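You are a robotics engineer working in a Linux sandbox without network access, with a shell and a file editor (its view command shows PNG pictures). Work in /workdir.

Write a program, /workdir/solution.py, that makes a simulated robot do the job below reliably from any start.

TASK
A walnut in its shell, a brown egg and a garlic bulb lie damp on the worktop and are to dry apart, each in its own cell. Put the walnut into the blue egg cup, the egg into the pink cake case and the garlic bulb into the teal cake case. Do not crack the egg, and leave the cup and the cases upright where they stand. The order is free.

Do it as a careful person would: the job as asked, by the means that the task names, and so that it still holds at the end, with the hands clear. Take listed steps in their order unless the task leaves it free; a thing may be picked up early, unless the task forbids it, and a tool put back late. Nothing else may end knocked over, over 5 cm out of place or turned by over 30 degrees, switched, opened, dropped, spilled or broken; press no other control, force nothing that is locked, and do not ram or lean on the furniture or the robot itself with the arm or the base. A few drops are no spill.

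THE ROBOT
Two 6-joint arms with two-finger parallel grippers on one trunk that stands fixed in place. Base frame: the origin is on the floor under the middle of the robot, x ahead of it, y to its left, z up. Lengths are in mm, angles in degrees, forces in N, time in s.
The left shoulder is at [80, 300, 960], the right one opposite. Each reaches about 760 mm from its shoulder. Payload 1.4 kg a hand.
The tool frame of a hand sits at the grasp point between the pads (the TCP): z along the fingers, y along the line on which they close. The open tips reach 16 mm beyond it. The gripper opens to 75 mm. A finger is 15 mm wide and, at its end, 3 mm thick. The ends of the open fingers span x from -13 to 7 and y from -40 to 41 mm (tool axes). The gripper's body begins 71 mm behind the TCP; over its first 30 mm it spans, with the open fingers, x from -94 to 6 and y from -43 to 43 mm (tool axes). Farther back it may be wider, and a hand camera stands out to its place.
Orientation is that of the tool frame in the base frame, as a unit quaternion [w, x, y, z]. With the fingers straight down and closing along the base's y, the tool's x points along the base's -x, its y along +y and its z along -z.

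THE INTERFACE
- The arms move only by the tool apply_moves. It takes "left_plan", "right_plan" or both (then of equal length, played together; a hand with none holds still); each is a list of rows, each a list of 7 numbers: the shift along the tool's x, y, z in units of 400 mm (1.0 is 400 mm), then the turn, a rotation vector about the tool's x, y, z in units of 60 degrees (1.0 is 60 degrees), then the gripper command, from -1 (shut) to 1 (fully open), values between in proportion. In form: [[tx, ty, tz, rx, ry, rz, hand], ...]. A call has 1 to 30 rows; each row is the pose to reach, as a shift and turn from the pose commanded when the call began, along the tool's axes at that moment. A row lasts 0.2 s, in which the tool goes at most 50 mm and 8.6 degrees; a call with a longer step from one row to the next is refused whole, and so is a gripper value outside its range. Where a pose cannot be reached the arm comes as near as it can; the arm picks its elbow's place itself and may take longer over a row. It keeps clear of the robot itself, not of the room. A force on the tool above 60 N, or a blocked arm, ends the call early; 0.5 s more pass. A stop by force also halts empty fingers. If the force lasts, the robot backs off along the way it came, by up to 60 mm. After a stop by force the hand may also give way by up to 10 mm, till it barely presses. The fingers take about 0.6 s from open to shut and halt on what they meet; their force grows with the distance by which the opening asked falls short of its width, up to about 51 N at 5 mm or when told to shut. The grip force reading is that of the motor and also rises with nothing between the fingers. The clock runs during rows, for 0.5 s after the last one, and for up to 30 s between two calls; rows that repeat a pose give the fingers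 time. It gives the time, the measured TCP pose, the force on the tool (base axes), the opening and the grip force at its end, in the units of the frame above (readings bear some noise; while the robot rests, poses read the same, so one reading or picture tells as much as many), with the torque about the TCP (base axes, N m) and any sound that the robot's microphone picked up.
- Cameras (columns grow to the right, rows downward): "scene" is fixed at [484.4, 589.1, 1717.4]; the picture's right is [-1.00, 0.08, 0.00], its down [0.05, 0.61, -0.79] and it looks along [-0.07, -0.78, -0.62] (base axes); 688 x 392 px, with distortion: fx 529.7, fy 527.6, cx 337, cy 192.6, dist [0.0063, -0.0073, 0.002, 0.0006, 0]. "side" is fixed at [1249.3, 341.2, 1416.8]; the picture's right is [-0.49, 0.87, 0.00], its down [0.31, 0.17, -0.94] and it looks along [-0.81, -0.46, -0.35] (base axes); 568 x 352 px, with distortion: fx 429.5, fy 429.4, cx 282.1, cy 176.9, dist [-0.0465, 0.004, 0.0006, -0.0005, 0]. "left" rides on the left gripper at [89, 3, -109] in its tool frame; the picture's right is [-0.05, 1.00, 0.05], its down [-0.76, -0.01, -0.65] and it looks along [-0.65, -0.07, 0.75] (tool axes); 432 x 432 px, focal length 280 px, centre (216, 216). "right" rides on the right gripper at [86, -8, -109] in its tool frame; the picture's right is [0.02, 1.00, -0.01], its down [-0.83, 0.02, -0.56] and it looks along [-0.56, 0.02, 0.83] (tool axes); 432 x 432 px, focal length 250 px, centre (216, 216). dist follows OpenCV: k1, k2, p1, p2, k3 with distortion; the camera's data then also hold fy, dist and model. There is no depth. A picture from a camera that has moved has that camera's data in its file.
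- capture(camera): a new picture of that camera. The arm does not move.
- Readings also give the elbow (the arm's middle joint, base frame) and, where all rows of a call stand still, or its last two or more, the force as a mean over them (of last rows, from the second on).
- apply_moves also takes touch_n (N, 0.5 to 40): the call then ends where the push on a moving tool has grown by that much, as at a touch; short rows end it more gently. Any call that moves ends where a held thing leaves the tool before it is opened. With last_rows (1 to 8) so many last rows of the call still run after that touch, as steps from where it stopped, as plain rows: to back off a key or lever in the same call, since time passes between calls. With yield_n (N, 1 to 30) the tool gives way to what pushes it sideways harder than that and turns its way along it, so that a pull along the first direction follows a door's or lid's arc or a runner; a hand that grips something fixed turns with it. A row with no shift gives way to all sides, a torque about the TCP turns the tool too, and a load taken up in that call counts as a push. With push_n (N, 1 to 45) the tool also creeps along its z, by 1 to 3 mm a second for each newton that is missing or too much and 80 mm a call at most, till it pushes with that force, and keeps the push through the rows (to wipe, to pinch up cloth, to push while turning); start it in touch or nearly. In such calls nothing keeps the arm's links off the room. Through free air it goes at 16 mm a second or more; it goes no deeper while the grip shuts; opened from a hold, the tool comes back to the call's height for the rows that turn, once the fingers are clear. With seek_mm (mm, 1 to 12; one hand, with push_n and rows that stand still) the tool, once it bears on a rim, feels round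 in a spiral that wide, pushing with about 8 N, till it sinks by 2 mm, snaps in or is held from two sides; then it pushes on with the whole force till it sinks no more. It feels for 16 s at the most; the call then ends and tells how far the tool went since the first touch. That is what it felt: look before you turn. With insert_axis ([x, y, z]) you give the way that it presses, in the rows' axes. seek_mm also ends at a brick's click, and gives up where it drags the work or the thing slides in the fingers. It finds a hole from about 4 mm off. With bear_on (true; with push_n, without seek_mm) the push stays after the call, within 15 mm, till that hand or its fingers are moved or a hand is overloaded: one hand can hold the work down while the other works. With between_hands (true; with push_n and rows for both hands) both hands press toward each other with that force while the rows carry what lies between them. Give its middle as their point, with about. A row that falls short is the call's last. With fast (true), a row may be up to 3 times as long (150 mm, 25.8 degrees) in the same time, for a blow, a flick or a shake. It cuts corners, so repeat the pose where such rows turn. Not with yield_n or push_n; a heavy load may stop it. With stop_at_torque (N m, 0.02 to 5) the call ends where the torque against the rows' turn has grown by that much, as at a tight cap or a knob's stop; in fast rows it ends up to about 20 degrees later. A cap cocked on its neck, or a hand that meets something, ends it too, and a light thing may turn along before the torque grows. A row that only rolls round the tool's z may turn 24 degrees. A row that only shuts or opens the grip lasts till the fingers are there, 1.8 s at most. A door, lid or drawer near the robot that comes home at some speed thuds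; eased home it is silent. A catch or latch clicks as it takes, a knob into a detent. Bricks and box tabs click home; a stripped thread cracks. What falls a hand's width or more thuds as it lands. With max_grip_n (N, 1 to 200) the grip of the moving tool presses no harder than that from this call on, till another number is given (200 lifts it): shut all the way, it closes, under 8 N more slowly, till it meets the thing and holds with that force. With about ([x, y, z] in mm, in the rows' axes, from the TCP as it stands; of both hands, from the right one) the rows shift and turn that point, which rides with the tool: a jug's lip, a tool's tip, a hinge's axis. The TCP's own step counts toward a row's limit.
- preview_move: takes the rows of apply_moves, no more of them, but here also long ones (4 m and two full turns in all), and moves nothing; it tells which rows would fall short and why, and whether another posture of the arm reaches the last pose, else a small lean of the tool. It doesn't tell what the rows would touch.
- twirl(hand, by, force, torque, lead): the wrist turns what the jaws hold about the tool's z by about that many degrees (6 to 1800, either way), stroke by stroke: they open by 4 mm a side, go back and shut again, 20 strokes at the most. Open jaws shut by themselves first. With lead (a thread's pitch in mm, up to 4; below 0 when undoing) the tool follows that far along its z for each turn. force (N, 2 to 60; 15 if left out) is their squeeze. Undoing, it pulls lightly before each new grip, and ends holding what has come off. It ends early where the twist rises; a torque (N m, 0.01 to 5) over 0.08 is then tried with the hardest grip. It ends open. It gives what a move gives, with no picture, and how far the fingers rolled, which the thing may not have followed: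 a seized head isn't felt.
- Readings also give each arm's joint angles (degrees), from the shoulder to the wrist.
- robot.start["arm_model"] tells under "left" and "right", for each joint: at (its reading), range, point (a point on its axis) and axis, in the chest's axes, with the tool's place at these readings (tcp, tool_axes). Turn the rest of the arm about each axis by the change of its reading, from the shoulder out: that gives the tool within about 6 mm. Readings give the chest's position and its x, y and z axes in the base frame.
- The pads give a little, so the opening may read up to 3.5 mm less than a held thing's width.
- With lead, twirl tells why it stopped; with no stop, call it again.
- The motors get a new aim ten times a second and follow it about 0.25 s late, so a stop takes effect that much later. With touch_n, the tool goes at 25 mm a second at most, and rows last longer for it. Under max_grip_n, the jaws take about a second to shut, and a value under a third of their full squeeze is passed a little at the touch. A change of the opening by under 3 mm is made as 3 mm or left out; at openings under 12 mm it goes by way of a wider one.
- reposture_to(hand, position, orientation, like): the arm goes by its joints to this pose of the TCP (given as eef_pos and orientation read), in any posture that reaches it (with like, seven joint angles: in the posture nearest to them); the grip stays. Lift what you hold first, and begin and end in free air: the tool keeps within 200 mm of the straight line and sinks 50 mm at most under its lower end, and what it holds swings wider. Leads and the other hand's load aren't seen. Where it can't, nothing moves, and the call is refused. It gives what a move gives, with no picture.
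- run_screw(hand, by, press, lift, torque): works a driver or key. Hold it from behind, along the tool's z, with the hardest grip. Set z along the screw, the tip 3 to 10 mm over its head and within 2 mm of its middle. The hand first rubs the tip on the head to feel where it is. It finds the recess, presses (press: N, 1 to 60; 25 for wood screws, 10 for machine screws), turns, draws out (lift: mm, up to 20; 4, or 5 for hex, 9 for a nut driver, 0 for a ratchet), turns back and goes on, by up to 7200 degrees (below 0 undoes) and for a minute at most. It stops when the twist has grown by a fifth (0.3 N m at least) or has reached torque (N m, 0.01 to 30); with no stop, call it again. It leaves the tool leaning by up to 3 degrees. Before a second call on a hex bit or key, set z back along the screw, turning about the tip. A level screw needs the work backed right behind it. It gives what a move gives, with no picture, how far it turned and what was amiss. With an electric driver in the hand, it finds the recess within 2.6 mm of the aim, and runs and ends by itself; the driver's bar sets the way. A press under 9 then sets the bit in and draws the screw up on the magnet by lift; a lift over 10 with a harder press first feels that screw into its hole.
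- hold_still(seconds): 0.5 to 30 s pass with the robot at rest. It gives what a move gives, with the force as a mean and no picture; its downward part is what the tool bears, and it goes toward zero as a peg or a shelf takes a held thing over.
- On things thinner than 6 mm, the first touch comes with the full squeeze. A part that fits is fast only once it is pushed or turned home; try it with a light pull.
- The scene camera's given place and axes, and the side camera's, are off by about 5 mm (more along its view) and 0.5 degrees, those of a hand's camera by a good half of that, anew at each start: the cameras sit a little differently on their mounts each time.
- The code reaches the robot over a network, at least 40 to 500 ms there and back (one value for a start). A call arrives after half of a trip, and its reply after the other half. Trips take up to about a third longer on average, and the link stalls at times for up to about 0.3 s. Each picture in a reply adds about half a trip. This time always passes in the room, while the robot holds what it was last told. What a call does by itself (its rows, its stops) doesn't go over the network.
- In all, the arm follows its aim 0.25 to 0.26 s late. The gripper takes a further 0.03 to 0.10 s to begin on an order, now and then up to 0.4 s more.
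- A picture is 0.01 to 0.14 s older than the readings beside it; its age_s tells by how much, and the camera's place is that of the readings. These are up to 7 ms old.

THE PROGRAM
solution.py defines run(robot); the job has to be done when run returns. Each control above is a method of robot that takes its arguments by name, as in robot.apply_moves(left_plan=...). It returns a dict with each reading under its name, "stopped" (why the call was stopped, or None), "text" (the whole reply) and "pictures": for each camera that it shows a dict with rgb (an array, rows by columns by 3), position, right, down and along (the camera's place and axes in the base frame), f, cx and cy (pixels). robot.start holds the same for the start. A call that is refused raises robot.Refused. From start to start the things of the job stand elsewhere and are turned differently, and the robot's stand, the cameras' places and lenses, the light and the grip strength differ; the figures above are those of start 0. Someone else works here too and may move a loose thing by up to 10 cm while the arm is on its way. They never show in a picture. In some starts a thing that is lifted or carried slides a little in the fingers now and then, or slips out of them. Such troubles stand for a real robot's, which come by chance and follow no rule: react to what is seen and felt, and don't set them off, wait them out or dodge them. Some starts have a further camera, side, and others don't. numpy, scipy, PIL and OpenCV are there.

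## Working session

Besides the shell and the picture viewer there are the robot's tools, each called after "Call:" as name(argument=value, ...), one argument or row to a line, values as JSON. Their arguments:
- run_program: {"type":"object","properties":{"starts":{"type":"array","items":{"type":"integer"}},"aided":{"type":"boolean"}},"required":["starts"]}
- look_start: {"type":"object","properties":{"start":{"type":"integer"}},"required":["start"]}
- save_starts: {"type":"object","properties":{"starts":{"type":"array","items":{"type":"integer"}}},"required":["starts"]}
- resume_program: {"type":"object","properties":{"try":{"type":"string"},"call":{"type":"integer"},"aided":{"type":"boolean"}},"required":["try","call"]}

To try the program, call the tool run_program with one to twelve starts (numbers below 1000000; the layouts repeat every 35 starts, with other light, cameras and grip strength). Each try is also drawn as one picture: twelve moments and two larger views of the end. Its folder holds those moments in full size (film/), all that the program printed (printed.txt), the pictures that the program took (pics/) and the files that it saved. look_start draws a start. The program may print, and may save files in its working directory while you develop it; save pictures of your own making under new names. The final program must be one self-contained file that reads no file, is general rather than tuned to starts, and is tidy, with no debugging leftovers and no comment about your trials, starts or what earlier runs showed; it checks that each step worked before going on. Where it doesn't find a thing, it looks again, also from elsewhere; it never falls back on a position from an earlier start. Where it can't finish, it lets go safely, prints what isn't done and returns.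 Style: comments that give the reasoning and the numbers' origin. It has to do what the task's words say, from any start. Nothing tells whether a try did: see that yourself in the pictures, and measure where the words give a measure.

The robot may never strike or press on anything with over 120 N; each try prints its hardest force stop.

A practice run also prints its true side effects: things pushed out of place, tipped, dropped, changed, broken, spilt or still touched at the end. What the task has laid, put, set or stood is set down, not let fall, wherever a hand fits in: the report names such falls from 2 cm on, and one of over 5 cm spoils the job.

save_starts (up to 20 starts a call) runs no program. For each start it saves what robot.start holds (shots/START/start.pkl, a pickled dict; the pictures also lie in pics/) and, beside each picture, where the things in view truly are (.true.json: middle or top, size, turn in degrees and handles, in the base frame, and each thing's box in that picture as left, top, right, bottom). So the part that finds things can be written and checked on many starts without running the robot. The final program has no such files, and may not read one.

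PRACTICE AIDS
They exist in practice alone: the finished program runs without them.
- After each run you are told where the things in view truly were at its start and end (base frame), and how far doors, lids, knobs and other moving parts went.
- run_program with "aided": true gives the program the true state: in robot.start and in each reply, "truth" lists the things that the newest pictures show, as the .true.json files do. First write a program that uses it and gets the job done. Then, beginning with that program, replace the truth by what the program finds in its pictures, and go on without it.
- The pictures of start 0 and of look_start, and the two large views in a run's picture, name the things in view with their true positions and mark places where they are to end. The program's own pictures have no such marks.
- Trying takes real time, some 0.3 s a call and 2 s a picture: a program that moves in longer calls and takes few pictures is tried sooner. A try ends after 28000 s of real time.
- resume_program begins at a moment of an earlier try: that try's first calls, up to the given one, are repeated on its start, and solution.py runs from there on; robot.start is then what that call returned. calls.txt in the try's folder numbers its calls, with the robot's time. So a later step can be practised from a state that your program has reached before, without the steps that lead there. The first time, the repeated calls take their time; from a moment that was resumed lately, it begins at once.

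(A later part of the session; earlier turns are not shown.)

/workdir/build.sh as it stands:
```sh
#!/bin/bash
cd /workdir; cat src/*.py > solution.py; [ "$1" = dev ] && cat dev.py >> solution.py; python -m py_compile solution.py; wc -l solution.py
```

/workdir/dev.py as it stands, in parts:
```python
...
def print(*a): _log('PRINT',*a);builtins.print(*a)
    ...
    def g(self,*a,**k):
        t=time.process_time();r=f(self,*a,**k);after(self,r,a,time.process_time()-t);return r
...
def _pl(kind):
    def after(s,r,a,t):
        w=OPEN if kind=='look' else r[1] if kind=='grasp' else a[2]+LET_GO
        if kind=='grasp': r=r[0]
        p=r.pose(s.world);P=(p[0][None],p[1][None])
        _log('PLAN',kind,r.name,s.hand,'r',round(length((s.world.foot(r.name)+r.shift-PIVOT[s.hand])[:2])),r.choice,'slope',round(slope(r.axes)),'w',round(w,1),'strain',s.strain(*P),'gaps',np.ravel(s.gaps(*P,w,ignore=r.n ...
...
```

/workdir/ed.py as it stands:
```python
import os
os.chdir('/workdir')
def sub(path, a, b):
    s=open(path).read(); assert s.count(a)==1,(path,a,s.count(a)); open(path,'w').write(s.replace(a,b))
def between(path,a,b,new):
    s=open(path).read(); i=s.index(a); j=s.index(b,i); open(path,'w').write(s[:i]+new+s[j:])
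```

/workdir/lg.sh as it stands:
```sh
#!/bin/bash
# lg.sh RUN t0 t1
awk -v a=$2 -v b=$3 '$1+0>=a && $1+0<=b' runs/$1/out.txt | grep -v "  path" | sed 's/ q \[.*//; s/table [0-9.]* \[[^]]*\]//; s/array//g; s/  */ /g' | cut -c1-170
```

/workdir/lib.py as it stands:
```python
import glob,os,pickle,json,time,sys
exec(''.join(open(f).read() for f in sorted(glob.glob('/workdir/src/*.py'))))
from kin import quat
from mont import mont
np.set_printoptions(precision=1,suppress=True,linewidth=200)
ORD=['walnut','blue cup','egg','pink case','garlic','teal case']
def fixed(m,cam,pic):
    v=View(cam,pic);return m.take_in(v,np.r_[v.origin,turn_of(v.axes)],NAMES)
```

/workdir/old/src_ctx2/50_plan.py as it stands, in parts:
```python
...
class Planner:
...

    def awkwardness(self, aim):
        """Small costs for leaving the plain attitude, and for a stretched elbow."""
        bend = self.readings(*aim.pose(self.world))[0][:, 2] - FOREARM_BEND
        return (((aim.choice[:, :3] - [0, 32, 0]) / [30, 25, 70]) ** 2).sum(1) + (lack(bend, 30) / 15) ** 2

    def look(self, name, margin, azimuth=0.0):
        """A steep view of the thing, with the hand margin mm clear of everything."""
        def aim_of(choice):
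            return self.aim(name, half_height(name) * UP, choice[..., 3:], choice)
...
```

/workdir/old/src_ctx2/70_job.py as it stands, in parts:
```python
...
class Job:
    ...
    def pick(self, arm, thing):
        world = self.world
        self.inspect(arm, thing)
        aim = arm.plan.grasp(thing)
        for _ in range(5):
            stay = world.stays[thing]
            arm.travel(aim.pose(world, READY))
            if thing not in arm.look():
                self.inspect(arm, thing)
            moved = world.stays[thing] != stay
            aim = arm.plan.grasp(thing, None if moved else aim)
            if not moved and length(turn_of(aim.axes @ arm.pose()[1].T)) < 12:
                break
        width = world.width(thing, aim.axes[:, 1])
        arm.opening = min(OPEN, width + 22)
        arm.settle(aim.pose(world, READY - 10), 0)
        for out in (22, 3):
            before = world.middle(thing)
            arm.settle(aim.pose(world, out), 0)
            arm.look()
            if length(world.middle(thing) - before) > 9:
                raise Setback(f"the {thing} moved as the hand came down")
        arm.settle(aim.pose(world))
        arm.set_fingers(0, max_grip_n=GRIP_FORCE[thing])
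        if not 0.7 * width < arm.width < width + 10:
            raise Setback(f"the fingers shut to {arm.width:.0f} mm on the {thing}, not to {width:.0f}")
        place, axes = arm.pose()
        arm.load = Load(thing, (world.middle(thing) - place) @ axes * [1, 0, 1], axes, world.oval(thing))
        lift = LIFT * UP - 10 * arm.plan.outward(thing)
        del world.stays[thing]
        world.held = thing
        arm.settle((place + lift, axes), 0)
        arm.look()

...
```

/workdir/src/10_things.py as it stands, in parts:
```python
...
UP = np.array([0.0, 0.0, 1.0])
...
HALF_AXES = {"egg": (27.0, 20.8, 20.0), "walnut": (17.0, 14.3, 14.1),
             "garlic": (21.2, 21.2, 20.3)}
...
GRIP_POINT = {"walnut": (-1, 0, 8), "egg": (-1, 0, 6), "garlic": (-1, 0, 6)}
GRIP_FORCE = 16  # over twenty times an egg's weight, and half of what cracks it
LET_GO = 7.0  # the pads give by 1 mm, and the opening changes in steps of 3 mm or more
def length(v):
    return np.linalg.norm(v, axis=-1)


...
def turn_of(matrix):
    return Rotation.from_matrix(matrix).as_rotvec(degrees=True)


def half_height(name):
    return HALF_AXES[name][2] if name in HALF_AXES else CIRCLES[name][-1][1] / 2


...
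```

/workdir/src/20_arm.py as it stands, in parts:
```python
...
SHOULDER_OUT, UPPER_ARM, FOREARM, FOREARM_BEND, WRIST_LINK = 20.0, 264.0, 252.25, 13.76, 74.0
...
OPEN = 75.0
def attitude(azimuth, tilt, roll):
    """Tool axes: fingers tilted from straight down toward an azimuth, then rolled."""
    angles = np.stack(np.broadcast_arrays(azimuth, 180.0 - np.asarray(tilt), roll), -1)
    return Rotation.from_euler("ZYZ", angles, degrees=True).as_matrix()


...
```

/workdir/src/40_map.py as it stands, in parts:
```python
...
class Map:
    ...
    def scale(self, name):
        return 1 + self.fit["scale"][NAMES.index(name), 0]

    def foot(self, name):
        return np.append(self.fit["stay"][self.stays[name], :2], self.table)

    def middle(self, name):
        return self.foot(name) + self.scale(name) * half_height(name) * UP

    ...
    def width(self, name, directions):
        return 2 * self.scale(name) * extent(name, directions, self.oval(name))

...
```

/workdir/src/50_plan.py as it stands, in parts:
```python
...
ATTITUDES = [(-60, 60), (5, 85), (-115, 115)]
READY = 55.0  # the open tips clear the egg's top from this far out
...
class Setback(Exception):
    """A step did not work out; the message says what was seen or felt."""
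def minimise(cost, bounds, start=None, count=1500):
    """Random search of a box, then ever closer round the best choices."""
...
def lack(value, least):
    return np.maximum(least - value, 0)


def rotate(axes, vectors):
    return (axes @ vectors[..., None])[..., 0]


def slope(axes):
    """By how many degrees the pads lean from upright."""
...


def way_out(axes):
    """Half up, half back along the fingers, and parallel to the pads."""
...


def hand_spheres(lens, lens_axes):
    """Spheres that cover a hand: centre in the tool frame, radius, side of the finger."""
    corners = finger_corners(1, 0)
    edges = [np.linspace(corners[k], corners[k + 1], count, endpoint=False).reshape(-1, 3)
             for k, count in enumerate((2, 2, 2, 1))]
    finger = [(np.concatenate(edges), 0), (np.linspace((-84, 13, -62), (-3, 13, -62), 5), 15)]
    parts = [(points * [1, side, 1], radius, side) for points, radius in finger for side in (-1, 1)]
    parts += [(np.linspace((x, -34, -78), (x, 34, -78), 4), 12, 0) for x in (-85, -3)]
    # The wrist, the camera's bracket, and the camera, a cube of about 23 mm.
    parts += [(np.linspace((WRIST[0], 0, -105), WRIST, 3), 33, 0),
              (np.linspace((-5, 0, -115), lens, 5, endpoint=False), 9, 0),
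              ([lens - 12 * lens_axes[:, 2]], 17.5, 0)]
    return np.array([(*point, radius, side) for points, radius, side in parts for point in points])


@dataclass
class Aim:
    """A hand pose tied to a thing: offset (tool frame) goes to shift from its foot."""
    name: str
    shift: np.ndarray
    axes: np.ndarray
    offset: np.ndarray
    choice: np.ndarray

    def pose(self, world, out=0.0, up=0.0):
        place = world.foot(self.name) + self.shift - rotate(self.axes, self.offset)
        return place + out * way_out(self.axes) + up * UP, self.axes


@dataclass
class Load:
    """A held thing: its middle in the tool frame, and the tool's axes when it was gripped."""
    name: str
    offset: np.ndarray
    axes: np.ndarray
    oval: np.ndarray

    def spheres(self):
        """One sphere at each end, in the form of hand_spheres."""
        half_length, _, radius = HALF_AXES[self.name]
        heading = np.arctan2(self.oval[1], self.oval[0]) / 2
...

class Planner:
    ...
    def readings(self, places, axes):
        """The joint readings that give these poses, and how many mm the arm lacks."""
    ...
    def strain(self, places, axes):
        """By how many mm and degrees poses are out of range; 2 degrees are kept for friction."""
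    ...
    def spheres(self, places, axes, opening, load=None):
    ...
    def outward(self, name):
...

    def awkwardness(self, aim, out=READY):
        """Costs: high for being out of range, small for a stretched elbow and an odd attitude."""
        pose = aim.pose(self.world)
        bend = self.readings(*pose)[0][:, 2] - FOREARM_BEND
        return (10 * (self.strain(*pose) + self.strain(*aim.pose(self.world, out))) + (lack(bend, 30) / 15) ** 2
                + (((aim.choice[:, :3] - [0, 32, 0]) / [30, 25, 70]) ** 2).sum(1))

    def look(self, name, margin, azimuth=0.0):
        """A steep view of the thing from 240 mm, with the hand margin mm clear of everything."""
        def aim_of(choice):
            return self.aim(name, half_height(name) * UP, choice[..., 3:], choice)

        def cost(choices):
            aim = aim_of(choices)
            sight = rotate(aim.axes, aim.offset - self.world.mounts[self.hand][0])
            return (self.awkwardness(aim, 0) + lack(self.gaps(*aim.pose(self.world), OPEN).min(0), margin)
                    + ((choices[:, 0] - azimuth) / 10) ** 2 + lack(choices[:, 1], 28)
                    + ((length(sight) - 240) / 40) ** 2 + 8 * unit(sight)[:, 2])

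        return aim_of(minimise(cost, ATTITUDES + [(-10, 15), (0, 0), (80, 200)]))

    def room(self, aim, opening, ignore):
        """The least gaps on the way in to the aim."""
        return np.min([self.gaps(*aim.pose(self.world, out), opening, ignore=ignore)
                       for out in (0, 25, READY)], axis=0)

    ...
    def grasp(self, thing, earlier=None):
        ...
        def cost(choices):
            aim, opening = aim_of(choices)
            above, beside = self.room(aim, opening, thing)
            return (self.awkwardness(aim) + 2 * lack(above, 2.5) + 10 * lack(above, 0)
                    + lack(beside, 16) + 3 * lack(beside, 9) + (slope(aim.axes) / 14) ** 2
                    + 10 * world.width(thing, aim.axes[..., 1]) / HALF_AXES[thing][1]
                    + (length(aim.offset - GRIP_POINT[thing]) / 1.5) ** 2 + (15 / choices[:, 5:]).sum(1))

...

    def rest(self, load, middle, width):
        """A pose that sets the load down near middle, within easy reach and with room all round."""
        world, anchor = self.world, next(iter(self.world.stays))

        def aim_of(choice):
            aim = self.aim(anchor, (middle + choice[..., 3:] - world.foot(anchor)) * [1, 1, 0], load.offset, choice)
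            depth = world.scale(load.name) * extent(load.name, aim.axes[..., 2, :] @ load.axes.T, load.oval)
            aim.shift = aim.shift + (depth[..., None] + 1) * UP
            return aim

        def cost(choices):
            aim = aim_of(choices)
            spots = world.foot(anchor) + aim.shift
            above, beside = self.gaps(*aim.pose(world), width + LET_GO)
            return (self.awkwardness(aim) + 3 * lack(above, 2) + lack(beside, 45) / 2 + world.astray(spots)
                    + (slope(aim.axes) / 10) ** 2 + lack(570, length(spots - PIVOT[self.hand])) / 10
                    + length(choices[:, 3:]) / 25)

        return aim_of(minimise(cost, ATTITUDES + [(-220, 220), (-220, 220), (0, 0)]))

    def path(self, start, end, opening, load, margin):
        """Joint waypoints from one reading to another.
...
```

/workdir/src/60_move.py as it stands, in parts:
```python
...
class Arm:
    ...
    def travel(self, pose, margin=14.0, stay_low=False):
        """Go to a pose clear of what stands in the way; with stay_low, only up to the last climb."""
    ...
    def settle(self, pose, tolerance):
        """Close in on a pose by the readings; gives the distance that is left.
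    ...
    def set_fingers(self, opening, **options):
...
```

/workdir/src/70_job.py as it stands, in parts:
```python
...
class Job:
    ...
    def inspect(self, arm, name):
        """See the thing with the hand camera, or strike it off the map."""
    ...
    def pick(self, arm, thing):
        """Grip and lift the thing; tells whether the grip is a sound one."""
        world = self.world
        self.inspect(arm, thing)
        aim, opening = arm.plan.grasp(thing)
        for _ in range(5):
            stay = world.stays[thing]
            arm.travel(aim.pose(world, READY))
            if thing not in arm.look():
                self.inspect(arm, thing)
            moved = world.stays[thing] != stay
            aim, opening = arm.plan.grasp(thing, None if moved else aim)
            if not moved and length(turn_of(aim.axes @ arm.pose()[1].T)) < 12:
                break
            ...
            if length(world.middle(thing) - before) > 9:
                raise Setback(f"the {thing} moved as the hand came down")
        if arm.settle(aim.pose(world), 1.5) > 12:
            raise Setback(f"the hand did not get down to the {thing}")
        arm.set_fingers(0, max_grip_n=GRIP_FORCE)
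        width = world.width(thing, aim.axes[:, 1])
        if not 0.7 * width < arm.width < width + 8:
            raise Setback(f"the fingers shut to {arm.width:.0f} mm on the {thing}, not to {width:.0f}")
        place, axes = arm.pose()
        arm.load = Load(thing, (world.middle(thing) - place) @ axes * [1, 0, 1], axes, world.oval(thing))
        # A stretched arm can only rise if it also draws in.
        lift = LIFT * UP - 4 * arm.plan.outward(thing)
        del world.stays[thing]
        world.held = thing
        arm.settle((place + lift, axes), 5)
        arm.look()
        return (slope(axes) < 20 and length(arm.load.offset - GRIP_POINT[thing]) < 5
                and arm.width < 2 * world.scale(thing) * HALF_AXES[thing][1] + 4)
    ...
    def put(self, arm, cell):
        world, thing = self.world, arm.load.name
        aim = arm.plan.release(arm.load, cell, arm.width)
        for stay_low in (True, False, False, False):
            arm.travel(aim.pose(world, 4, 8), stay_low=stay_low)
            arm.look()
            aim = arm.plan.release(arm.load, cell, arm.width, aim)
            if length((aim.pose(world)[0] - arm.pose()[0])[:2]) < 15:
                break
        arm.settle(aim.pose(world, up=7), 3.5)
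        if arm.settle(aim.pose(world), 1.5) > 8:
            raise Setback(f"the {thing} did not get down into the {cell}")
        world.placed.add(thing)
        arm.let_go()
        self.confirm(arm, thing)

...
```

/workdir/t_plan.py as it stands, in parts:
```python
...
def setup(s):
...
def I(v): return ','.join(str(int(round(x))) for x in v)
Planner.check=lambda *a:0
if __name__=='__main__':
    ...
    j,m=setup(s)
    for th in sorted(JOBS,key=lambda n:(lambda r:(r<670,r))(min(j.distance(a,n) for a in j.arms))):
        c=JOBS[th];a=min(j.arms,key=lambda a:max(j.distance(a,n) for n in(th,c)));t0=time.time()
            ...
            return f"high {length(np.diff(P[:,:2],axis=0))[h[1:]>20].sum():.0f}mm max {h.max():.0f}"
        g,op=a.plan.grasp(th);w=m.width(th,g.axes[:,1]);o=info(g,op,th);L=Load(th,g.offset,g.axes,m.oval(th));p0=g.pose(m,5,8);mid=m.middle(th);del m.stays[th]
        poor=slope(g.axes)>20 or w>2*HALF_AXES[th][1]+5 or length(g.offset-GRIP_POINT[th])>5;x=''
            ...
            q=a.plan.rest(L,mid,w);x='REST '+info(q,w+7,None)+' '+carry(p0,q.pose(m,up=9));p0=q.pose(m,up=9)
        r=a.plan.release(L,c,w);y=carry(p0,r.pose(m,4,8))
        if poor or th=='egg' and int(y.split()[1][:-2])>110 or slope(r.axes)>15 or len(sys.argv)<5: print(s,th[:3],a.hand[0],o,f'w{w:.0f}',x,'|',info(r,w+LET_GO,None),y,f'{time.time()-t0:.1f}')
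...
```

```bash
cd /workdir && cat > /tmp/e2.py <<'EOF'
import sys; sys.path.insert(0,'/workdir')
from ed import *
P='src/50_plan.py'
sub(P,'''def hand_spheres(''','''def way_up(axes):
    """The steepest way parallel to the pads, for one mm of height."""
    way = rotate(axes, axes[..., 2, :] * [1, 0, 1])
    return way / np.maximum(way[..., 2:], 0.1)


def hand_spheres(''')
between(P,'''    choice: np.ndarray

    def pose''','''@dataclass
class Load''','''    choice: np.ndarray
    width: float = OPEN  # the opening at the pose itself
    play: float = 0.0  # what each finger stands wider on the way in

    @property
    def opening(self):
        return np.minimum(self.width + 2 * self.play, OPEN)

    def pose(self, world, up=0.0):
        return world.foot(self.name) + self.shift - rotate(self.axes, self.offset) + up * UP, self.axes

    def approach(self, world, out):
        """A pose on the way in, 3 mm higher than the opened lower finger needs."""
        hover = 3 + self.play * np.abs(self.axes[..., 2, 1])
        return self.pose(world)[0] + hover[..., None] * way_up(self.axes) + out * way_out(self.axes), self.axes


''')
between(P,'''    def awkwardness''','''    def look(''','''    def awkwardness(self, aim):
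        """Costs: high for being out of range, small for a stretched elbow and an odd attitude."""
        pose = aim.pose(self.world)
        bend = self.readings(*pose)[0][:, 2] - FOREARM_BEND
        return (20 * self.strain(*pose) + self.strain(*aim.approach(self.world, READY)) + (lack(bend, 30) / 15) ** 2
                + (((aim.choice[:, :3] - [0, 32, 0]) / [30, 25, 70]) ** 2).sum(1))

''')
sub(P,'self.awkwardness(aim, 0)','self.awkwardness(aim)')
between(P,'''    def room(''','''    def rest(''','''    def room(self, aim):
        """The least gaps to the worktop and to the other things, at the aim and on the way in."""
        gaps = [self.gaps(*aim.approach(self.world, out), aim.opening, ignore=aim.name) for out in (0, 25, READY)]
        return np.min([*gaps, self.gaps(*aim.pose(self.world), aim.width, ignore=aim.name)], axis=0)

    def checked(self, aim):
        """Refuse an aim that is merely the least bad one."""
        if self.strain(*aim.pose(self.world)) > 8:
            raise Setback(f"the {aim.name} is beyond the {self.hand} arm's reach")
        if self.room(aim).min() < -2:
            raise Setback(f"there is no room for the hand at the {aim.name}")
        return aim

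    def grasp(self, thing, earlier=None):
        """A grip across the thing's short axis.

        Far out the hand has to lie flat and roll to keep its camera off the
        worktop. The thing is then held by the pads' lower corners; that it
        sits short of their ends matters most, lest it be squeezed out of reach.
        """
        world = self.world

        def aim_of(choice):
            aim = self.aim(thing, world.middle(thing) - world.foot(thing), choice[..., 3:6], choice)
            aim.width, aim.play = world.width(thing, aim.axes[..., 1]), choice[..., 6]
            return aim

        def cost(choices):
            aim = aim_of(choices)
            above, beside = self.room(aim)
            return (self.awkwardness(aim) + 2 * lack(above, 3) + 30 * lack(above, 0)
                    + lack(beside, 16) + 3 * lack(beside, 9) + 20 * lack(beside, 2)
                    + (slope(aim.axes) / 14) ** 2 + 10 * aim.width / HALF_AXES[thing][1] + 30 / aim.play
                    + length((aim.offset - GRIP_POINT[thing]) / [1.8, 1, 1.2]) ** 2)

        bounds = ATTITUDES + [(-5, 9), (0, 0), (2, 17), (4, 11)]
        return self.checked(aim_of(minimise(cost, bounds, earlier and earlier.choice)))

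    def release(self, load, cell, width, earlier=None):
        """The lowest pose over the cell's middle with the fingers 2.5 mm above its rim."""
        rim = 2 * half_height(cell) * self.world.scale(cell)

        def aim_of(choice):
            aim = self.aim(cell, choice[..., 3:4] * UP - choice[..., 4:] * self.outward(cell), load.offset, choice)
            # From between leaning pads the thing rolls off the lower one, by 5 mm at 30 degrees.
            aim.shift = aim.shift - 12 * aim.axes[..., 2, 1:2] * aim.axes[..., 1] * [1, 1, 0]
            aim.width = width + LET_GO
            return aim

        def cost(choices):
            aim = aim_of(choices)
            height, short = choices[:, 3:].T
            points, radii = self.spheres(*aim.pose(self.world), aim.width)
            tips = points[:, radii == 0, 2].min(1) - self.world.table - rim
            gap = np.minimum(tips, self.gaps(*aim.pose(self.world), aim.width).min(0))
            return (self.awkwardness(aim) + 8 * lack(gap, 2.5) + lack(self.room(aim)[1], 14)
                    + lack(choices[:, 1], 28) + lack(34, choices[:, 1]) / 8 + (slope(aim.axes) / 26) ** 4
                    + height / 2 + (short / 2.5) ** 2)

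        bounds = ATTITUDES + [(rim + 6, rim + 38), (0, 8)]
        return self.checked(aim_of(minimise(cost, bounds, earlier and earlier.choice)))

''')
J='src/70_job.py'
between(J,'''        aim, opening = arm.plan.grasp(thing)
''','''        place, axes = arm.pose()
        arm.load = Load''','''        aim = arm.plan.grasp(thing)
        for _ in range(5):
            stay = world.stays[thing]
            arm.travel(aim.approach(world, READY))
            if thing not in arm.look():
                self.inspect(arm, thing)
            moved = world.stays[thing] != stay
            aim = arm.plan.grasp(thing, None if moved else aim)
            if not moved and length(turn_of(aim.axes @ arm.pose()[1].T)) < 12:
                break
        arm.opening = aim.opening
        arm.settle(aim.approach(world, READY - 10), 8)
        for out in 20, 3:
            before = world.middle(thing)
            arm.settle(aim.approach(world, out), 4)
            arm.look()
            if length(world.middle(thing) - before) > 9:
                raise Setback(f"the {thing} moved as the hand came down")
        left = arm.settle(aim.pose(world), 1.5)
        if left > 3:
            # A rolled hand stands on its lower finger, and sinks as that draws in.
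            arm.set_fingers(aim.width + 5)
            left = arm.settle(aim.pose(world), 1.5)
        if left > 12:
            raise Setback(f"the hand did not get down to the {thing}")
        arm.set_fingers(0, max_grip_n=GRIP_FORCE)
        if not 0.7 * aim.width < arm.width < aim.width + 8:
            raise Setback(f"the fingers shut to {arm.width:.0f} mm on the {thing}, not to {aim.width:.0f}")
''')
sub(J,'arm.travel(aim.pose(world, 4, 8), stay_low=stay_low)','arm.travel(aim.pose(world, up=12), stay_low=stay_low)')
sub('dev.py','''        w=OPEN if kind=='look' else r[1] if kind=='grasp' else a[2]+LET_GO
        if kind=='grasp': r=r[0]
''','''        w=a[2]+LET_GO if kind=='rest' else r.width
''')
sub('t_plan.py',"g,op=a.plan.grasp(th);","g=a.plan.grasp(th);op=g.width;")
sub('t_plan.py',"Planner.check=lambda *a:0","Planner.checked=lambda s,a:a")
sub('t_plan.py',"(r<670,r)","(r<670,r if r<670 else -r)")
sub('t_plan.py',"        r=a.plan.release(L,c,w)","        L.offset=np.array(GRIP_POINT[th],float);r=a.plan.release(L,c,w)")
EOF
python /tmp/e2.py && ./build.sh dev && python t_plan.py 3 10 14 16 23 26 31 34
```

```text
1393 solution.pyTraceback (most recent call last):
  File "/workdir/t_plan.py", line 21, in <module>
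    g=a.plan.grasp(th);op=g.width;w=m.width(th,g.axes[:,1]);o=info(g,op,th);L=Load(th,g.offset,g.axes,m.oval(th));p0=g.pose(m,5,8);mid=m.middle(th);del m.stays[th]
                                                                                                                     ~~~~~~^^^^^^^
TypeError: Aim.pose() takes from 2 to 3 positional arguments but 4 were given
```

```bash
cd /workdir && sed -i 's/g.pose(m,5,8)/g.pose(m,11)/; s/r.pose(m,4,8)/r.pose(m,12)/' t_plan.py && python t_plan.py 3 10 14 16 16 16 23 26 31 34
```

```text
3 egg r 715 [-2,61,42,5,0,8,11] sl36 st0 gap 3,13 w41 REST 570 [-6,35,0,-174,40,0] sl0 st0 gap 15,46 high 49mm max 28 | 553 [3,34,0,43,0] sl0 st0 gap 31,3 high 77mm max 46 0.3
10 egg r 738 [12,66,-43,3,0,8,6] sl38 st0 gap 1,53 w41 REST 569 [-6,33,4,-161,-81,0] sl2 st0 gap 15,45 high 0mm max 15 | 524 [0,33,0,43,0] sl0 st0 gap 31,3 high 70mm max 48 0.3
10 gar r 465 [1,32,0,-1,0,6,11] sl0 st0 gap 9,91 w42  | 752 [7,75,-33,58,3] sl31 st0 gap 3,8 high 76mm max 50 0.2
14 wal r 715 [8,59,-31,3,0,10,5] sl26 st-0 gap 1,58 w33 REST 567 [-1,31,5,-119,-121,0] sl3 st-0 gap 8,45 high 0mm max 13 | 521 [-5,30,0,59,0] sl0 st0 gap 49,3 high 86mm max 64 0.3
16 wal r 778 [5,71,-89,6,0,17,8] sl71 st0 gap -2,8 w29 REST 569 [-5,32,2,-177,-148,0] sl1 st0 gap 19,45 high 0mm max 14 | 744 [7,73,-14,62,2] sl14 st0 gap 3,3 high 155mm max 64 0.3
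16 egg r 679 [4,55,-3,-1,0,6,11] sl3 st0 gap 5,16 w51 REST 570 [-11,32,7,-94,-81,0] sl4 st0 gap 8,45 high 0mm max 13 | 508 [2,34,0,43,0] sl0 st0 gap 31,3 high 72mm max 46 0.3
16 gar r 526 [0,32,0,-1,0,6,11] sl0 st0 gap 9,110 w42  | 728 [4,68,-18,48,1] sl17 st0 gap 3,3 high 68mm max 45 0.2
16 wal r 778 [2,72,-90,1,0,17,11] sl72 st0 gap -2,7 w29 REST 568 [1,31,-1,-176,-154,0] sl0 st0 gap 16,45 high 12mm max 29 | 743 [-4,73,15,62,3] sl14 st0 gap 3,3 high 138mm max 64 0.3
16 wal r 778 [4,71,-89,6,0,17,8] sl71 st-0 gap -2,9 w29 REST 568 [1,33,1,-177,-150,0] sl1 st0 gap 19,45 high 0mm max 14 | 745 [-3,75,-19,63,0] sl18 st0 gap 3,3 high 128mm max 63 0.3
16 egg r 679 [5,55,-1,-1,0,6,11] sl1 st0 gap 4,16 w51 REST 569 [-15,31,7,-95,-77,0] sl4 st0 gap 8,45 high 0mm max 14 | 508 [1,29,0,43,0] sl0 st0 gap 31,3 high 74mm max 45 0.3
23 egg r 736 [13,65,-39,3,0,9,8] sl34 st0 gap 1,60 w45 REST 569 [2,32,0,-150,-85,0] sl0 st0 gap 14,45 high 0mm max 13 | 505 [2,29,0,43,0] sl0 st0 gap 31,3 high 74mm max 44 0.3
26 gar l 517 [0,33,-1,-1,0,6,11] sl0 st0 gap 8,122 w42  | 758 [-4,78,34,64,2] sl33 st-0 gap 2,14 high 89mm max 55 0.2
31 wal r 745 [8,67,-48,5,0,11,9] sl43 st0 gap 0,39 w29 REST 570 [-8,33,0,-173,-35,0] sl0 st0 gap 12,45 high 0mm max 13 | 559 [-1,35,0,59,1] sl0 st0 gap 49,3 high 80mm max 64 0.3
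34 egg l 692 [-3,56,19,1,0,7,8] sl16 st0 gap 3,59 w53 REST 569 [2,33,-1,-107,-88,0] sl1 st0 gap 11,45 high 0mm max 13 | 380 [-3,30,0,43,0] sl0 st0 gap 31,3 high 79mm max 46 0.3
```

```bash
cd /workdir && cat > t_far.py <<'EOF'
from t_plan import *
j,m=setup(16);a=j.arms[1];pl=a.plan
for roll in (-110,-100,-90,-80,-70,-62,-55,55,62,70,80,90):
    def aim_of(c):
        aim=pl.aim('walnut',m.middle('walnut')-m.foot('walnut'),c[...,3:6],c);aim.width=m.width('walnut',aim.axes[...,1]);return aim
    def cost(c):
        aim=aim_of(c);p=aim.pose(m);g=pl.gaps(*p,aim.width,ignore='walnut')
        return 20*pl.strain(*p)+20*lack(g[0],0)+np.hypot(c[:,3]-2,c[:,5]-12)
    c=minimise(cost,[(-60,60),(5,85),(roll,roll),(-5,12),(0,0),(2,25)],count=6000);aim=aim_of(c[None]);p=aim.pose(m)
    print(c,slope(aim.axes),aim.width,pl.strain(*p),pl.gaps(*p,aim.width,ignore='walnut').ravel(),cost(c[None]))
EOF
python t_far.py
```

```text
[  11.6   63.  -110.    -1.3    0.    25. ] [56.9] [28.6] [0.] [ -9.5 -20.1] [203.2]
[  16.3   63.  -100.     9.7    0.    25. ] [61.4] [28.8] [0.] [  0.  -16.3] [15.1]
[ 14.8  67.1 -90.    2.9   0.   21.1] [67.1] [28.9] [0.] [  0.  -13.8] [9.1]
[ 15.4  68.6 -80.    5.7   0.   21.2] [66.5] [29.2] [0.] [ 0.  -7.6] [10.]
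[ 12.9  71.7 -70.    8.    0.   18.2] [63.1] [29.3] [0.] [ 0.  -4.3] [8.6]
[ 11.7  74.6 -62.    7.5   0.   15.4] [58.3] [29.4] [0.] [  0.  -15.6] [6.4]
[ 12.3  72.2 -55.    5.8   0.   23.8] [51.3] [29.8] [0.] [ 0.  -7.6] [12.4]
[-14.2  71.5  55.   12.    0.   25. ] [51.] [28.7] [1.] [ -0.  -15.4] [36.9]
[-14.4  72.3  62.    4.6   0.   20.4] [57.3] [28.7] [-0.] [  0.  -17.4] [8.8]
[-12.1  71.9  70.    7.5   0.   17.9] [63.3] [28.7] [0.] [  0.  -23.9] [8.1]
[-13.1  68.7  80.    5.5   0.   21.1] [66.5] [29.] [0.] [  0.  -27.1] [9.8]
[-14.7  67.   90.    2.6   0.   21.3] [67.] [29.2] [0.] [  0.  -33.7] [9.4]
```

```bash
cd /workdir && sed -i 's/pl=a.plan/pl=a.plan;del m.stays["egg"]/' t_far.py && python t_far.py && sed -i 's/(r<670,r if r<670 else -r)/(r<670,r)/' t_plan.py && python t_plan.py 16 16 16 16 | grep wal
```

```text
[  11.6   63.  -110.    -1.3    0.    25. ] [56.9] [28.6] [0.] [-9.5 21.6] [203.2]
[  16.3   63.  -100.     9.7    0.    25. ] [61.4] [28.8] [0.] [ 0.  25.3] [15.1]
[ 14.8  67.1 -90.    2.9   0.   21.1] [67.1] [28.9] [0.] [ 0.  20.9] [9.1]
[ 15.4  68.6 -80.    5.7   0.   21.2] [66.5] [29.2] [0.] [ 0.  23.9] [10.]
[ 12.9  71.7 -70.    8.    0.   18.2] [63.1] [29.3] [0.] [ 0.  20.8] [8.6]
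[ 11.7  74.6 -62.    7.5   0.   15.4] [58.3] [29.4] [0.] [ 0.  14.7] [6.4]
[ 12.3  72.2 -55.    5.8   0.   23.8] [51.3] [29.8] [0.] [ 0.  23.9] [12.4]
[-14.2  71.5  55.   12.    0.   25. ] [51.] [28.7] [1.] [-0.  35.3] [36.9]
[-14.4  72.3  62.    4.6   0.   20.4] [57.3] [28.7] [-0.] [ 0.  25.5] [8.8]
[-12.1  71.9  70.    7.5   0.   17.9] [63.3] [28.7] [0.] [ 0.  21.7] [8.1]
[-13.1  68.7  80.    5.5   0.   21.1] [66.5] [29.] [0.] [ 0.  23.6] [9.8]
[-14.7  67.   90.    2.6   0.   21.3] [67.] [29.2] [0.] [ 0.  21.2] [9.4]
16 wal r 778 [-16,73,65,8,0,17,6] sl60 st0 gap 1,2 w29 REST 568 [-2,32,1,-174,-165,0] sl1 st0 gap 19,45 high 43mm max 25 | 744 [-2,73,16,63,2] sl15 st0 gap 3,3 high 245mm max 62 0.3
16 wal r 778 [-14,73,64,8,0,17,9] sl60 st0 gap 1,2 w29 REST 569 [-2,32,1,-174,-165,0] sl1 st0 gap 19,45 high 43mm max 27 | 745 [6,73,-15,62,0] sl14 st0 gap 3,3 high 119mm max 62 0.3
16 wal r 778 [15,74,-62,7,0,17,7] sl58 st0 gap 0,2 w30 REST 569 [3,32,1,-174,-164,0] sl1 st0 gap 19,45 high 0mm max 14 | 744 [3,73,-13,61,1] sl13 st0 gap 3,3 high 109mm max 63 0.3
16 wal r 778 [15,74,-61,8,0,17,10] sl57 st-0 gap 1,3 w30 REST 569 [0,32,1,-174,-164,0] sl0 st-0 gap 20,45 high 0mm max 14 | 745 [5,73,-14,62,0] sl14 st0 gap 3,3 high 108mm max 63 0.3
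```

Call:
run_program(
  starts=[16,51,31,66,10,11],
  aided=true,
)

```text
start 16: the program ran to its end; ended at 179 s after 171 calls; force stops 0; side effects: none; picture: runs/014_start16/film.png
truly, at the start (base frame, mm): walnut middle [796.0, -49.0, 915.0], turned 3.0 degrees; egg cup middle [736.0, 15.0, 924.0], turned 175.0 degrees; egg middle [716.0, -125.0, 921.0], turned -41.0 degrees; silicone cake case middle [538.0, -129.0, 916.0], turned -150.0 degrees; garlic middle [586.0, -316.0, 920.0], turned -136.0 degrees; silicone cake case middle [789.0, -308.0, 916.0], turned 178.0 degrees; dishwasher start button middle [424.0, -383.0, 763.0], slid to -0.0 (shut 0.0, open 2.0); dishwasher program dial middle [411.0, -133.0, 769.0], turned to 0.0 degrees (shut 0.0, open 240.0); checked tea towel middle [450.0, 237.0, 591.0], its own corners [[451.0, 334.0, 345.0], [459.0, 141.0, 337.0], [459.0, 133.0, 521.0], [456.0, 331.0, 519.0]], 4% lying open; right sink cupboard door middle [519.0, 350.0, 492.0], turned to 0.0 degrees (shut 0.0, open 80.0); dishwasher door middle [459.0, -217.0, 459.0], turned to -0.0 degrees (shut 0.0, open 88.0)
truly, at the end (base frame, mm): walnut middle [735.0, 17.0, 937.0], turned -58.0 degrees; egg cup middle [736.0, 19.0, 924.0], turned -173.0 degrees; egg middle [543.0, -126.0, 929.0], turned 4.0 degrees; silicone cake case middle [541.0, -127.0, 916.0], turned -155.0 degrees; garlic middle [784.0, -311.0, 922.0], turned -116.0 degrees; silicone cake case middle [786.0, -310.0, 916.0], turned 180.0 degrees; dishwasher start button middle [424.0, -383.0, 763.0], slid to -0.0 (shut 0.0, open 2.0); dishwasher program dial middle [411.0, -133.0, 769.0], turned to 0.0 degrees (shut 0.0, open 240.0); dishwasher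 power button middle [418.0, -33.0, 763.0], slid to -0.0 (shut 0.0, open 2.0)
truly, parts that move: dishwasher start button slides from 0 (shut) to 2 (open) mm: -0 at the start, -0 to -0 on the way, -0 at the end; dishwasher program dial turns from 0 (shut) to 240 (open) degrees: 0 at the start, 0 to 0 on the way, 0 at the end; right sink cupboard door turns from 0 (shut) to 80 (open) degrees: 0 at the start, 0 to 0 on the way, 0 at the end; dishwasher door turns from 0 (shut) to 88 (open) degrees: -0 at the start, -0 to -0 on the way, -0 at the end; dishwasher power button slides from 0 (shut) to 2 (open) mm: -0 at the start, -0 to -0 on the way, -0 at the end

start 51: the program ran to its end; ended at 256 s after 253 calls; force stops 0; side effects: none; picture: runs/014_start51/film.png
truly, at the start (base frame, mm): walnut middle [796.0, -49.0, 915.0], turned 3.0 degrees; egg cup middle [736.0, 15.0, 924.0], turned 175.0 degrees; egg middle [716.0, -125.0, 921.0], turned -41.0 degrees; silicone cake case middle [538.0, -129.0, 916.0], turned -150.0 degrees; garlic middle [586.0, -316.0, 920.0], turned -136.0 degrees; silicone cake case middle [789.0, -308.0, 916.0], turned 178.0 degrees; dishwasher start button middle [424.0, -383.0, 763.0], slid to -0.0 (shut 0.0, open 2.0); dishwasher program dial middle [411.0, -133.0, 769.0], turned to 0.0 degrees (shut 0.0, open 240.0); checked tea towel middle [450.0, 237.0, 591.0], its own corners [[451.0, 334.0, 345.0], [459.0, 141.0, 337.0], [459.0, 133.0, 521.0], [456.0, 331.0, 519.0]], 4% lying open; right sink cupboard door middle [519.0, 350.0, 492.0], turned to 0.0 degrees (shut 0.0, open 80.0); dishwasher door middle [459.0, -217.0, 459.0], turned to -0.0 degrees (shut 0.0, open 88.0)
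truly, at the end (base frame, mm): walnut middle [734.0, 17.0, 934.0], turned -155.0 degrees; egg cup middle [733.0, 18.0, 924.0], turned 176.0 degrees; egg middle [541.0, -130.0, 929.0], turned -25.0 degrees; silicone cake case middle [538.0, -130.0, 916.0], turned -154.0 degrees; garlic middle [785.0, -312.0, 922.0], turned -114.0 degrees; silicone cake case middle [788.0, -312.0, 916.0], turned -179.0 degrees; dishwasher start button middle [424.0, -383.0, 763.0], slid to -0.0 (shut 0.0, open 2.0); dishwasher program dial middle [411.0, -133.0, 769.0], turned to 0.0 degrees (shut 0.0, open 240.0); dishwasher power button middle [418.0, -33.0, 763.0], slid to -0.0 (shut 0.0, open 2.0)
truly, parts that move: dishwasher start button slides from 0 (shut) to 2 (open) mm: -0 at the start, -0 to -0 on the way, -0 at the end; dishwasher program dial turns from 0 (shut) to 240 (open) degrees: 0 at the start, 0 to 0 on the way, 0 at the end; right sink cupboard door turns from 0 (shut) to 80 (open) degrees: 0 at the start, 0 to 0 on the way, 0 at the end; dishwasher door turns from 0 (shut) to 88 (open) degrees: -0 at the start, -0 to -0 on the way, -0 at the end; dishwasher power button slides from 0 (shut) to 2 (open) mm: -0 at the start, -0 to -0 on the way, -0 at the end
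Setback: the right arm stopped: stopped in row 1 (right hand): the held thing left the tool; the commanded pose is now the measured one.
Setback: the right arm stopped: stopped in row 1 (right hand): the held thing left the tool; the commanded pose is now the measured one.

start 31: the program ran to its end; ended at 292 s after 234 calls; force stops 0; side effects: none; picture: runs/014_start31/film.png
truly, at the start (base frame, mm): walnut middle [768.0, -69.0, 932.0], turned 34.0 degrees; egg cup middle [465.0, 86.0, 942.0], turned -171.0 degrees; egg middle [586.0, -250.0, 938.0], turned -122.0 degrees; silicone cake case middle [456.0, -205.0, 933.0], turned -63.0 degrees; garlic middle [485.0, -404.0, 937.0], turned -117.0 degrees; silicone cake case middle [601.0, -443.0, 933.0], turned 140.0 degrees; dishwasher start button middle [312.0, -405.0, 779.0], slid to -0.0 (shut 0.0, open 2.0); dishwasher program dial middle [317.0, -155.0, 785.0], turned to 0.0 degrees (shut 0.0, open 240.0); dishwasher power button middle [331.0, -56.0, 779.0], slid to -0.0 (shut 0.0, open 2.0); checked tea towel middle [382.0, 211.0, 607.0], its own corners [[389.0, 308.0, 361.0], [384.0, 115.0, 354.0], [383.0, 106.0, 537.0], [394.0, 305.0, 536.0]], 4% lying open; right sink cupboard door middle [459.0, 319.0, 509.0], turned to 0.0 degrees (shut 0.0, open 80.0); dishwasher door middle [358.0, -243.0, 475.0], turned to -0.0 degrees (shut 0.0, open 88.0)
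truly, at the end (base frame, mm): walnut middle [816.0, -59.0, 932.0], turned -15.0 degrees; egg cup middle [465.0, 86.0, 942.0], turned -171.0 degrees; egg middle [460.0, -204.0, 950.0], turned -173.0 degrees; silicone cake case middle [460.0, -204.0, 933.0], turned -61.0 degrees; garlic middle [600.0, -444.0, 940.0], turned -108.0 degrees; silicone cake case middle [602.0, -445.0, 933.0], turned 132.0 degrees; dishwasher program dial middle [317.0, -155.0, 785.0], turned to 0.0 degrees (shut 0.0, open 240.0); dishwasher power button middle [331.0, -56.0, 779.0], slid to -0.0 (shut 0.0, open 2.0); checked tea towel middle [382.0, 211.0, 607.0], its own corners [[389.0, 308.0, 361.0], [384.0, 115.0, 354.0], [383.0, 106.0, 537.0], [394.0, 305.0, 536.0]], 4% lying open
truly, parts that move: dishwasher start button slides from 0 (shut) to 2 (open) mm: -0 at the start, -0 to -0 on the way, -0 at the end; dishwasher program dial turns from 0 (shut) to 240 (open) degrees: 0 at the start, 0 to 0 on the way, 0 at the end; dishwasher power button slides from 0 (shut) to 2 (open) mm: -0 at the start, -0 to -0 on the way, -0 at the end; right sink cupboard door turns from 0 (shut) to 80 (open) degrees: 0 at the start, 0 to 0 on the way, 0 at the end; dishwasher door turns from 0 (shut) to 88 (open) degrees: -0 at the start, -0 to -0 on the way, -0 at the end
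Setback: the fingers shut to 0 mm on the walnut, not to 30.
Setback: the fingers shut to 0 mm on the walnut, not to 31.
Setback: the walnut is beyond the right arm's reach.
Setback: the fingers shut to 0 mm on the walnut, not to 32.
Setback: the walnut is beyond the right arm's reach.
Setback: the fingers shut to 0 mm on the walnut, not to 32.
Not done: the walnut is not in the blue cup.

start 66: the program ran to its end; ended at 271 s after 234 calls; force stops 0; side effects: none; picture: runs/014_start66/film.png
truly, at the start (base frame, mm): walnut middle [768.0, -69.0, 932.0], turned 34.0 degrees; egg cup middle [465.0, 86.0, 942.0], turned -171.0 degrees; egg middle [586.0, -250.0, 938.0], turned -122.0 degrees; silicone cake case middle [456.0, -205.0, 933.0], turned -63.0 degrees; garlic middle [485.0, -404.0, 937.0], turned -117.0 degrees; silicone cake case middle [601.0, -443.0, 933.0], turned 140.0 degrees; dishwasher start button middle [312.0, -405.0, 779.0], slid to -0.0 (shut 0.0, open 2.0); dishwasher program dial middle [317.0, -155.0, 785.0], turned to 0.0 degrees (shut 0.0, open 240.0); checked tea towel middle [382.0, 211.0, 607.0], its own corners [[389.0, 308.0, 361.0], [384.0, 115.0, 354.0], [383.0, 106.0, 537.0], [394.0, 305.0, 536.0]], 4% lying open; right sink cupboard door middle [459.0, 319.0, 509.0], turned to 0.0 degrees (shut 0.0, open 80.0); dishwasher door middle [358.0, -243.0, 475.0], turned to -0.0 degrees (shut 0.0, open 88.0)
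truly, at the end (base frame, mm): walnut middle [466.0, 84.0, 954.0], turned 42.0 degrees; egg cup middle [465.0, 86.0, 942.0], turned -171.0 degrees; egg middle [454.0, -204.0, 948.0], turned -165.0 degrees; silicone cake case middle [454.0, -204.0, 933.0], turned -68.0 degrees; garlic middle [601.0, -444.0, 939.0], turned -116.0 degrees; silicone cake case middle [603.0, -444.0, 933.0], turned 139.0 degrees; dishwasher start button middle [312.0, -405.0, 779.0], slid to -0.0 (shut 0.0, open 2.0); dishwasher program dial middle [317.0, -155.0, 785.0], turned to 0.0 degrees (shut 0.0, open 240.0); dishwasher power button middle [331.0, -56.0, 779.0], slid to -0.0 (shut 0.0, open 2.0); checked tea towel middle [382.0, 211.0, 607.0], its own corners [[389.0, 308.0, 361.0], [384.0, 115.0, 354.0], [383.0, 106.0, 537.0], [394.0, 305.0, 536.0]], 4% lying open
truly, parts that move: dishwasher start button slides from 0 (shut) to 2 (open) mm: -0 at the start, -0 to -0 on the way, -0 at the end; dishwasher program dial turns from 0 (shut) to 240 (open) degrees: 0 at the start, 0 to 0 on the way, 0 at the end; right sink cupboard door turns from 0 (shut) to 80 (open) degrees: 0 at the start, 0 to 0 on the way, 0 at the end; dishwasher door turns from 0 (shut) to 88 (open) degrees: -0 at the start, -0 to -0 on the way, -0 at the end; dishwasher power button slides from 0 (shut) to 2 (open) mm: -0 at the start, -0 to -0 on the way, -0 at the end
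Setback: the fingers shut to 0 mm on the walnut, not to 30.
Setback: the fingers shut to 0 mm on the walnut, not to 31.

start 10: the program ran to its end; ended at 177 s after 161 calls; force stops 0; side effects: none; picture: runs/014_start10/film.png
truly, at the start (base frame, mm): walnut middle [572.0, 11.0, 920.0], turned -145.0 degrees; egg cup middle [572.0, -88.0, 930.0], turned -37.0 degrees; egg middle [789.0, -188.0, 926.0], turned 29.0 degrees; silicone cake case middle [569.0, -175.0, 921.0], turned 169.0 degrees; garlic middle [524.0, -325.0, 926.0], turned 121.0 degrees; silicone cake case middle [814.0, -367.0, 921.0], turned -123.0 degrees; dishwasher start button middle [386.0, -417.0, 768.0], slid to -0.0 (shut 0.0, open 2.0); dishwasher program dial middle [387.0, -167.0, 774.0], turned to 0.0 degrees (shut 0.0, open 240.0); checked tea towel middle [447.0, 201.0, 596.0], its own corners [[453.0, 297.0, 350.0], [450.0, 104.0, 342.0], [450.0, 96.0, 526.0], [458.0, 294.0, 524.0]], 4% lying open; right sink cupboard door middle [522.0, 309.0, 497.0], turned to 0.0 degrees (shut 0.0, open 80.0); dishwasher door middle [430.0, -254.0, 464.0], turned to -0.0 degrees (shut 0.0, open 88.0)
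truly, at the end (base frame, mm): walnut middle [572.0, -87.0, 943.0], turned -155.0 degrees; egg cup middle [572.0, -88.0, 930.0], turned -37.0 degrees; egg middle [573.0, -177.0, 934.0], turned 5.0 degrees; silicone cake case middle [570.0, -176.0, 921.0], turned 167.0 degrees; garlic middle [816.0, -365.0, 928.0], turned 149.0 degrees; silicone cake case middle [816.0, -368.0, 921.0], turned -120.0 degrees; dishwasher program dial middle [387.0, -167.0, 774.0], turned to 0.0 degrees (shut 0.0, open 240.0); dishwasher start button middle [386.0, -417.0, 768.0], slid to -0.0 (shut 0.0, open 2.0); dishwasher power button middle [400.0, -67.0, 768.0], slid to -0.0 (shut 0.0, open 2.0)
truly, parts that move: dishwasher start button slides from 0 (shut) to 2 (open) mm: -0 at the start, -0 to -0 on the way, -0 at the end; dishwasher program dial turns from 0 (shut) to 240 (open) degrees: 0 at the start, 0 to 0 on the way, 0 at the end; right sink cupboard door turns from 0 (shut) to 80 (open) degrees: 0 at the start, 0 to 0 on the way, 0 at the end; dishwasher door turns from 0 (shut) to 88 (open) degrees: -0 at the start, -0 to -0 on the way, -0 at the end; dishwasher power button slides from 0 (shut) to 2 (open) mm: -0 at the start, -0 to -0 on the way, -0 at the end

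start 11: the program ran to its end; ended at 156 s after 153 calls; force stops 0; side effects: none; picture: runs/014_start11/film.png
truly, at the start (base frame, mm): walnut middle [622.0, 46.0, 919.0], turned -164.0 degrees; egg cup middle [457.0, -32.0, 929.0], turned 49.0 degrees; egg middle [594.0, -138.0, 925.0], turned -107.0 degrees; silicone cake case middle [518.0, -229.0, 920.0], turned 130.0 degrees; garlic middle [426.0, -315.0, 925.0], turned -66.0 degrees; silicone cake case middle [560.0, -348.0, 920.0], turned 59.0 degrees; dishwasher start button middle [308.0, -396.0, 766.0], slid to -0.0 (shut 0.0, open 2.0); dishwasher program dial middle [328.0, -147.0, 772.0], turned to 0.0 degrees (shut 0.0, open 240.0); checked tea towel middle [417.0, 215.0, 595.0], its own corners [[430.0, 311.0, 348.0], [412.0, 119.0, 341.0], [411.0, 110.0, 524.0], [435.0, 307.0, 523.0]], 4% lying open; right sink cupboard door middle [500.0, 317.0, 496.0], turned to 0.0 degrees (shut 0.0, open 80.0); dishwasher door middle [364.0, -236.0, 462.0], turned to -0.0 degrees (shut 0.0, open 88.0)
truly, at the end (base frame, mm): walnut middle [456.0, -30.0, 942.0], turned 156.0 degrees; egg cup middle [457.0, -29.0, 929.0], turned 47.0 degrees; egg middle [518.0, -229.0, 938.0], turned -163.0 degrees; silicone cake case middle [518.0, -229.0, 920.0], turned 131.0 degrees; garlic middle [557.0, -350.0, 927.0], turned -74.0 degrees; silicone cake case middle [559.0, -348.0, 920.0], turned 58.0 degrees; dishwasher start button middle [308.0, -396.0, 766.0], slid to -0.0 (shut 0.0, open 2.0); dishwasher program dial middle [328.0, -147.0, 772.0], turned to 0.0 degrees (shut 0.0, open 240.0)
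truly, parts that move: dishwasher start button slides from 0 (shut) to 2 (open) mm: -0 at the start, -0 to -0 on the way, -0 at the end; dishwasher program dial turns from 0 (shut) to 240 (open) degrees: 0 at the start, 0 to 0 on the way, 0 at the end; right sink cupboard door turns from 0 (shut) to 80 (open) degrees: 0 at the start, 0 to 0 on the way, 0 at the end; dishwasher door turns from 0 (shut) to 88 (open) degrees: -0 at the start, -0 to -0 on the way, -0 at the end; dishwasher power button slides from 0 (shut) to 2 (open) mm: -0 at the start, -0 to -0 on the way, -0 at the end
```

```bash
cd /workdir && ./lg.sh 014_start31 12 42 | grep -vE "PLAN look"; echo; ./lg.sh 014_start66 12 42| grep -vE "PLAN look"; echo; ./lg.sh 014_start51 0 300 | grep -B9 -A4 PRINT | grep -vE "PLAN look"
```

```text
15 VIEW 6 right w..... 
15 PLAN grasp walnut right r 740 [ 9. 65.1 -46.3 5.4 0. 10.2 11. ] slope 41 w 29.6 strain [0.] gaps [ 0.5 45. ]
18 VIEW 7 right w..... 
18 PLAN grasp walnut right r 737 [ 5.9 64.4 -44.6 4.1 0. 10.2 10.8] slope 39 w 29.7 strain [-0.] gaps [ 0.1 48.1]
21 settle err [-0.4 -1.2 7.2] Fz -2.0 
23 settle err [-2. 1.8 1.4] Fz -1.9 
23 VIEW 8 right w..... 
25 settle err [-0.5 1.8 2.3] Fz -1.4 
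25 VIEW 9 right w..... 
27 settle err [-0.5 1.8 10.2] Fz 3.9 
28 fingers (np.float64(34.745493071461745),) 35.0 0.1 tcp [751.6 -76.3 26.9] lnut@771,-70,14/0
30 settle err [ 0.4 -1.4 4.5] Fz 4.8 
33 fingers (0,) 0.0 9.4 tcp [752.3 -80.2 15.6] lnut@784,-67,14/0
33 PRINT Setback: the fingers shut to 0 mm on the walnut, not to 30.
34 fingers (12.0,) 12.0 0.0 tcp [755.9 -83.5 20. ] 
38 settle err [ 2.5 0.1 -6.1] Fz -2.5 
41 VIEW 10 scene wbe.gt 
41 VIEW 11 side wbepgt 

12 VIEW 5 right .b.... 
16 VIEW 6 right w..... 
16 PLAN grasp walnut right r 741 [ 7.3 66.7 -42.5 3.8 0. 10. 5.1] slope 38 w 29.3 strain [0.] gaps [ 0.2 41.4]
19 VIEW 7 right w..... 
19 PLAN grasp walnut right r 736 [ 7.8 65.1 -38.8 3. 0. 9.4 5.4] slope 35 w 29.5 strain [0.] gaps [ 0.1 45.8]
21 settle err [-1.1 1.1 4. ] Fz -0.6 
23 settle err [-1.6 1.8 2. ] Fz -1.2 
23 VIEW 8 right w..... 
26 settle err [-2. -1.8 0.8] Fz 1.7 
26 VIEW 9 right ...... 
29 settle err [1.4 0.9 6.4] Fz 2.2 lnut@770,-69,14/0
31 fingers (np.float64(34.51040014218953),) 34.8 0.0 tcp [747.6 -69.4 25.6] lnut@772,-70,14/0
32 settle err [ 4. -0.8 4.8] Fz 2.1 lnut@774,-70,14/0
35 fingers (0,) 0.0 25.8 tcp [746.1 -72.5 16.3] lnut@780,-67,14/0
35 PRINT Setback: the fingers shut to 0 mm on the walnut, not to 30.
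36 fingers (12.0,) 11.8 0.1 tcp [747.9 -72.9 18.9] 
40 settle err [ 3.2 1.2 -4.5] Fz -0.7 

54 settle err [-2.1 -0.7 2.8] Fz 0.5 
54 VIEW 14 right w..... 
55 settle err [-1.5 -0.8 -0.4] Fz 1.3 
55 VIEW 15 right w..... 
58 settle err [-1.5 2.6 10.5] Fz 2.8 
59 fingers (np.float64(34.56760863620805),) 34.2 0.0 tcp [777.3 -47.5 27. ] 
61 settle err [0.1 0.4 4.4] Fz 2.7 lnut@797,-49,14/1
62 fingers (0,) 23.0 15.8 tcp [780. -49.7 25.1] lnut@801,-52,15/18
70 !! stopped in row 1 (right hand): the held thing left the tool; the commanded pose is now the measured one
70 PRINT Setback: the right arm stopped: stopped in row 1 (right hand): the held thing left the tool; the commanded pose is now the measured one.
70 !! stopped in row 1 (right hand): the held thing left the tool; the commanded pose is now the measured one
70 PRINT Setback: the right arm stopped: stopped in row 1 (right hand): the held thing left the tool; the commanded pose is now the measured one.
71 fingers (0,) 0.0 1.6 tcp [774. -51.3 36.3] lnut@799,-55,14/35
72 fingers (12.0,) 12.0 0.0 tcp [774. -51.1 36.5] 
75 settle err [ 2.3 1.2 -1.5] Fz -0.8 
79 VIEW 16 scene wb..gt {'walnut': ([796.4, -51.8])} 
```

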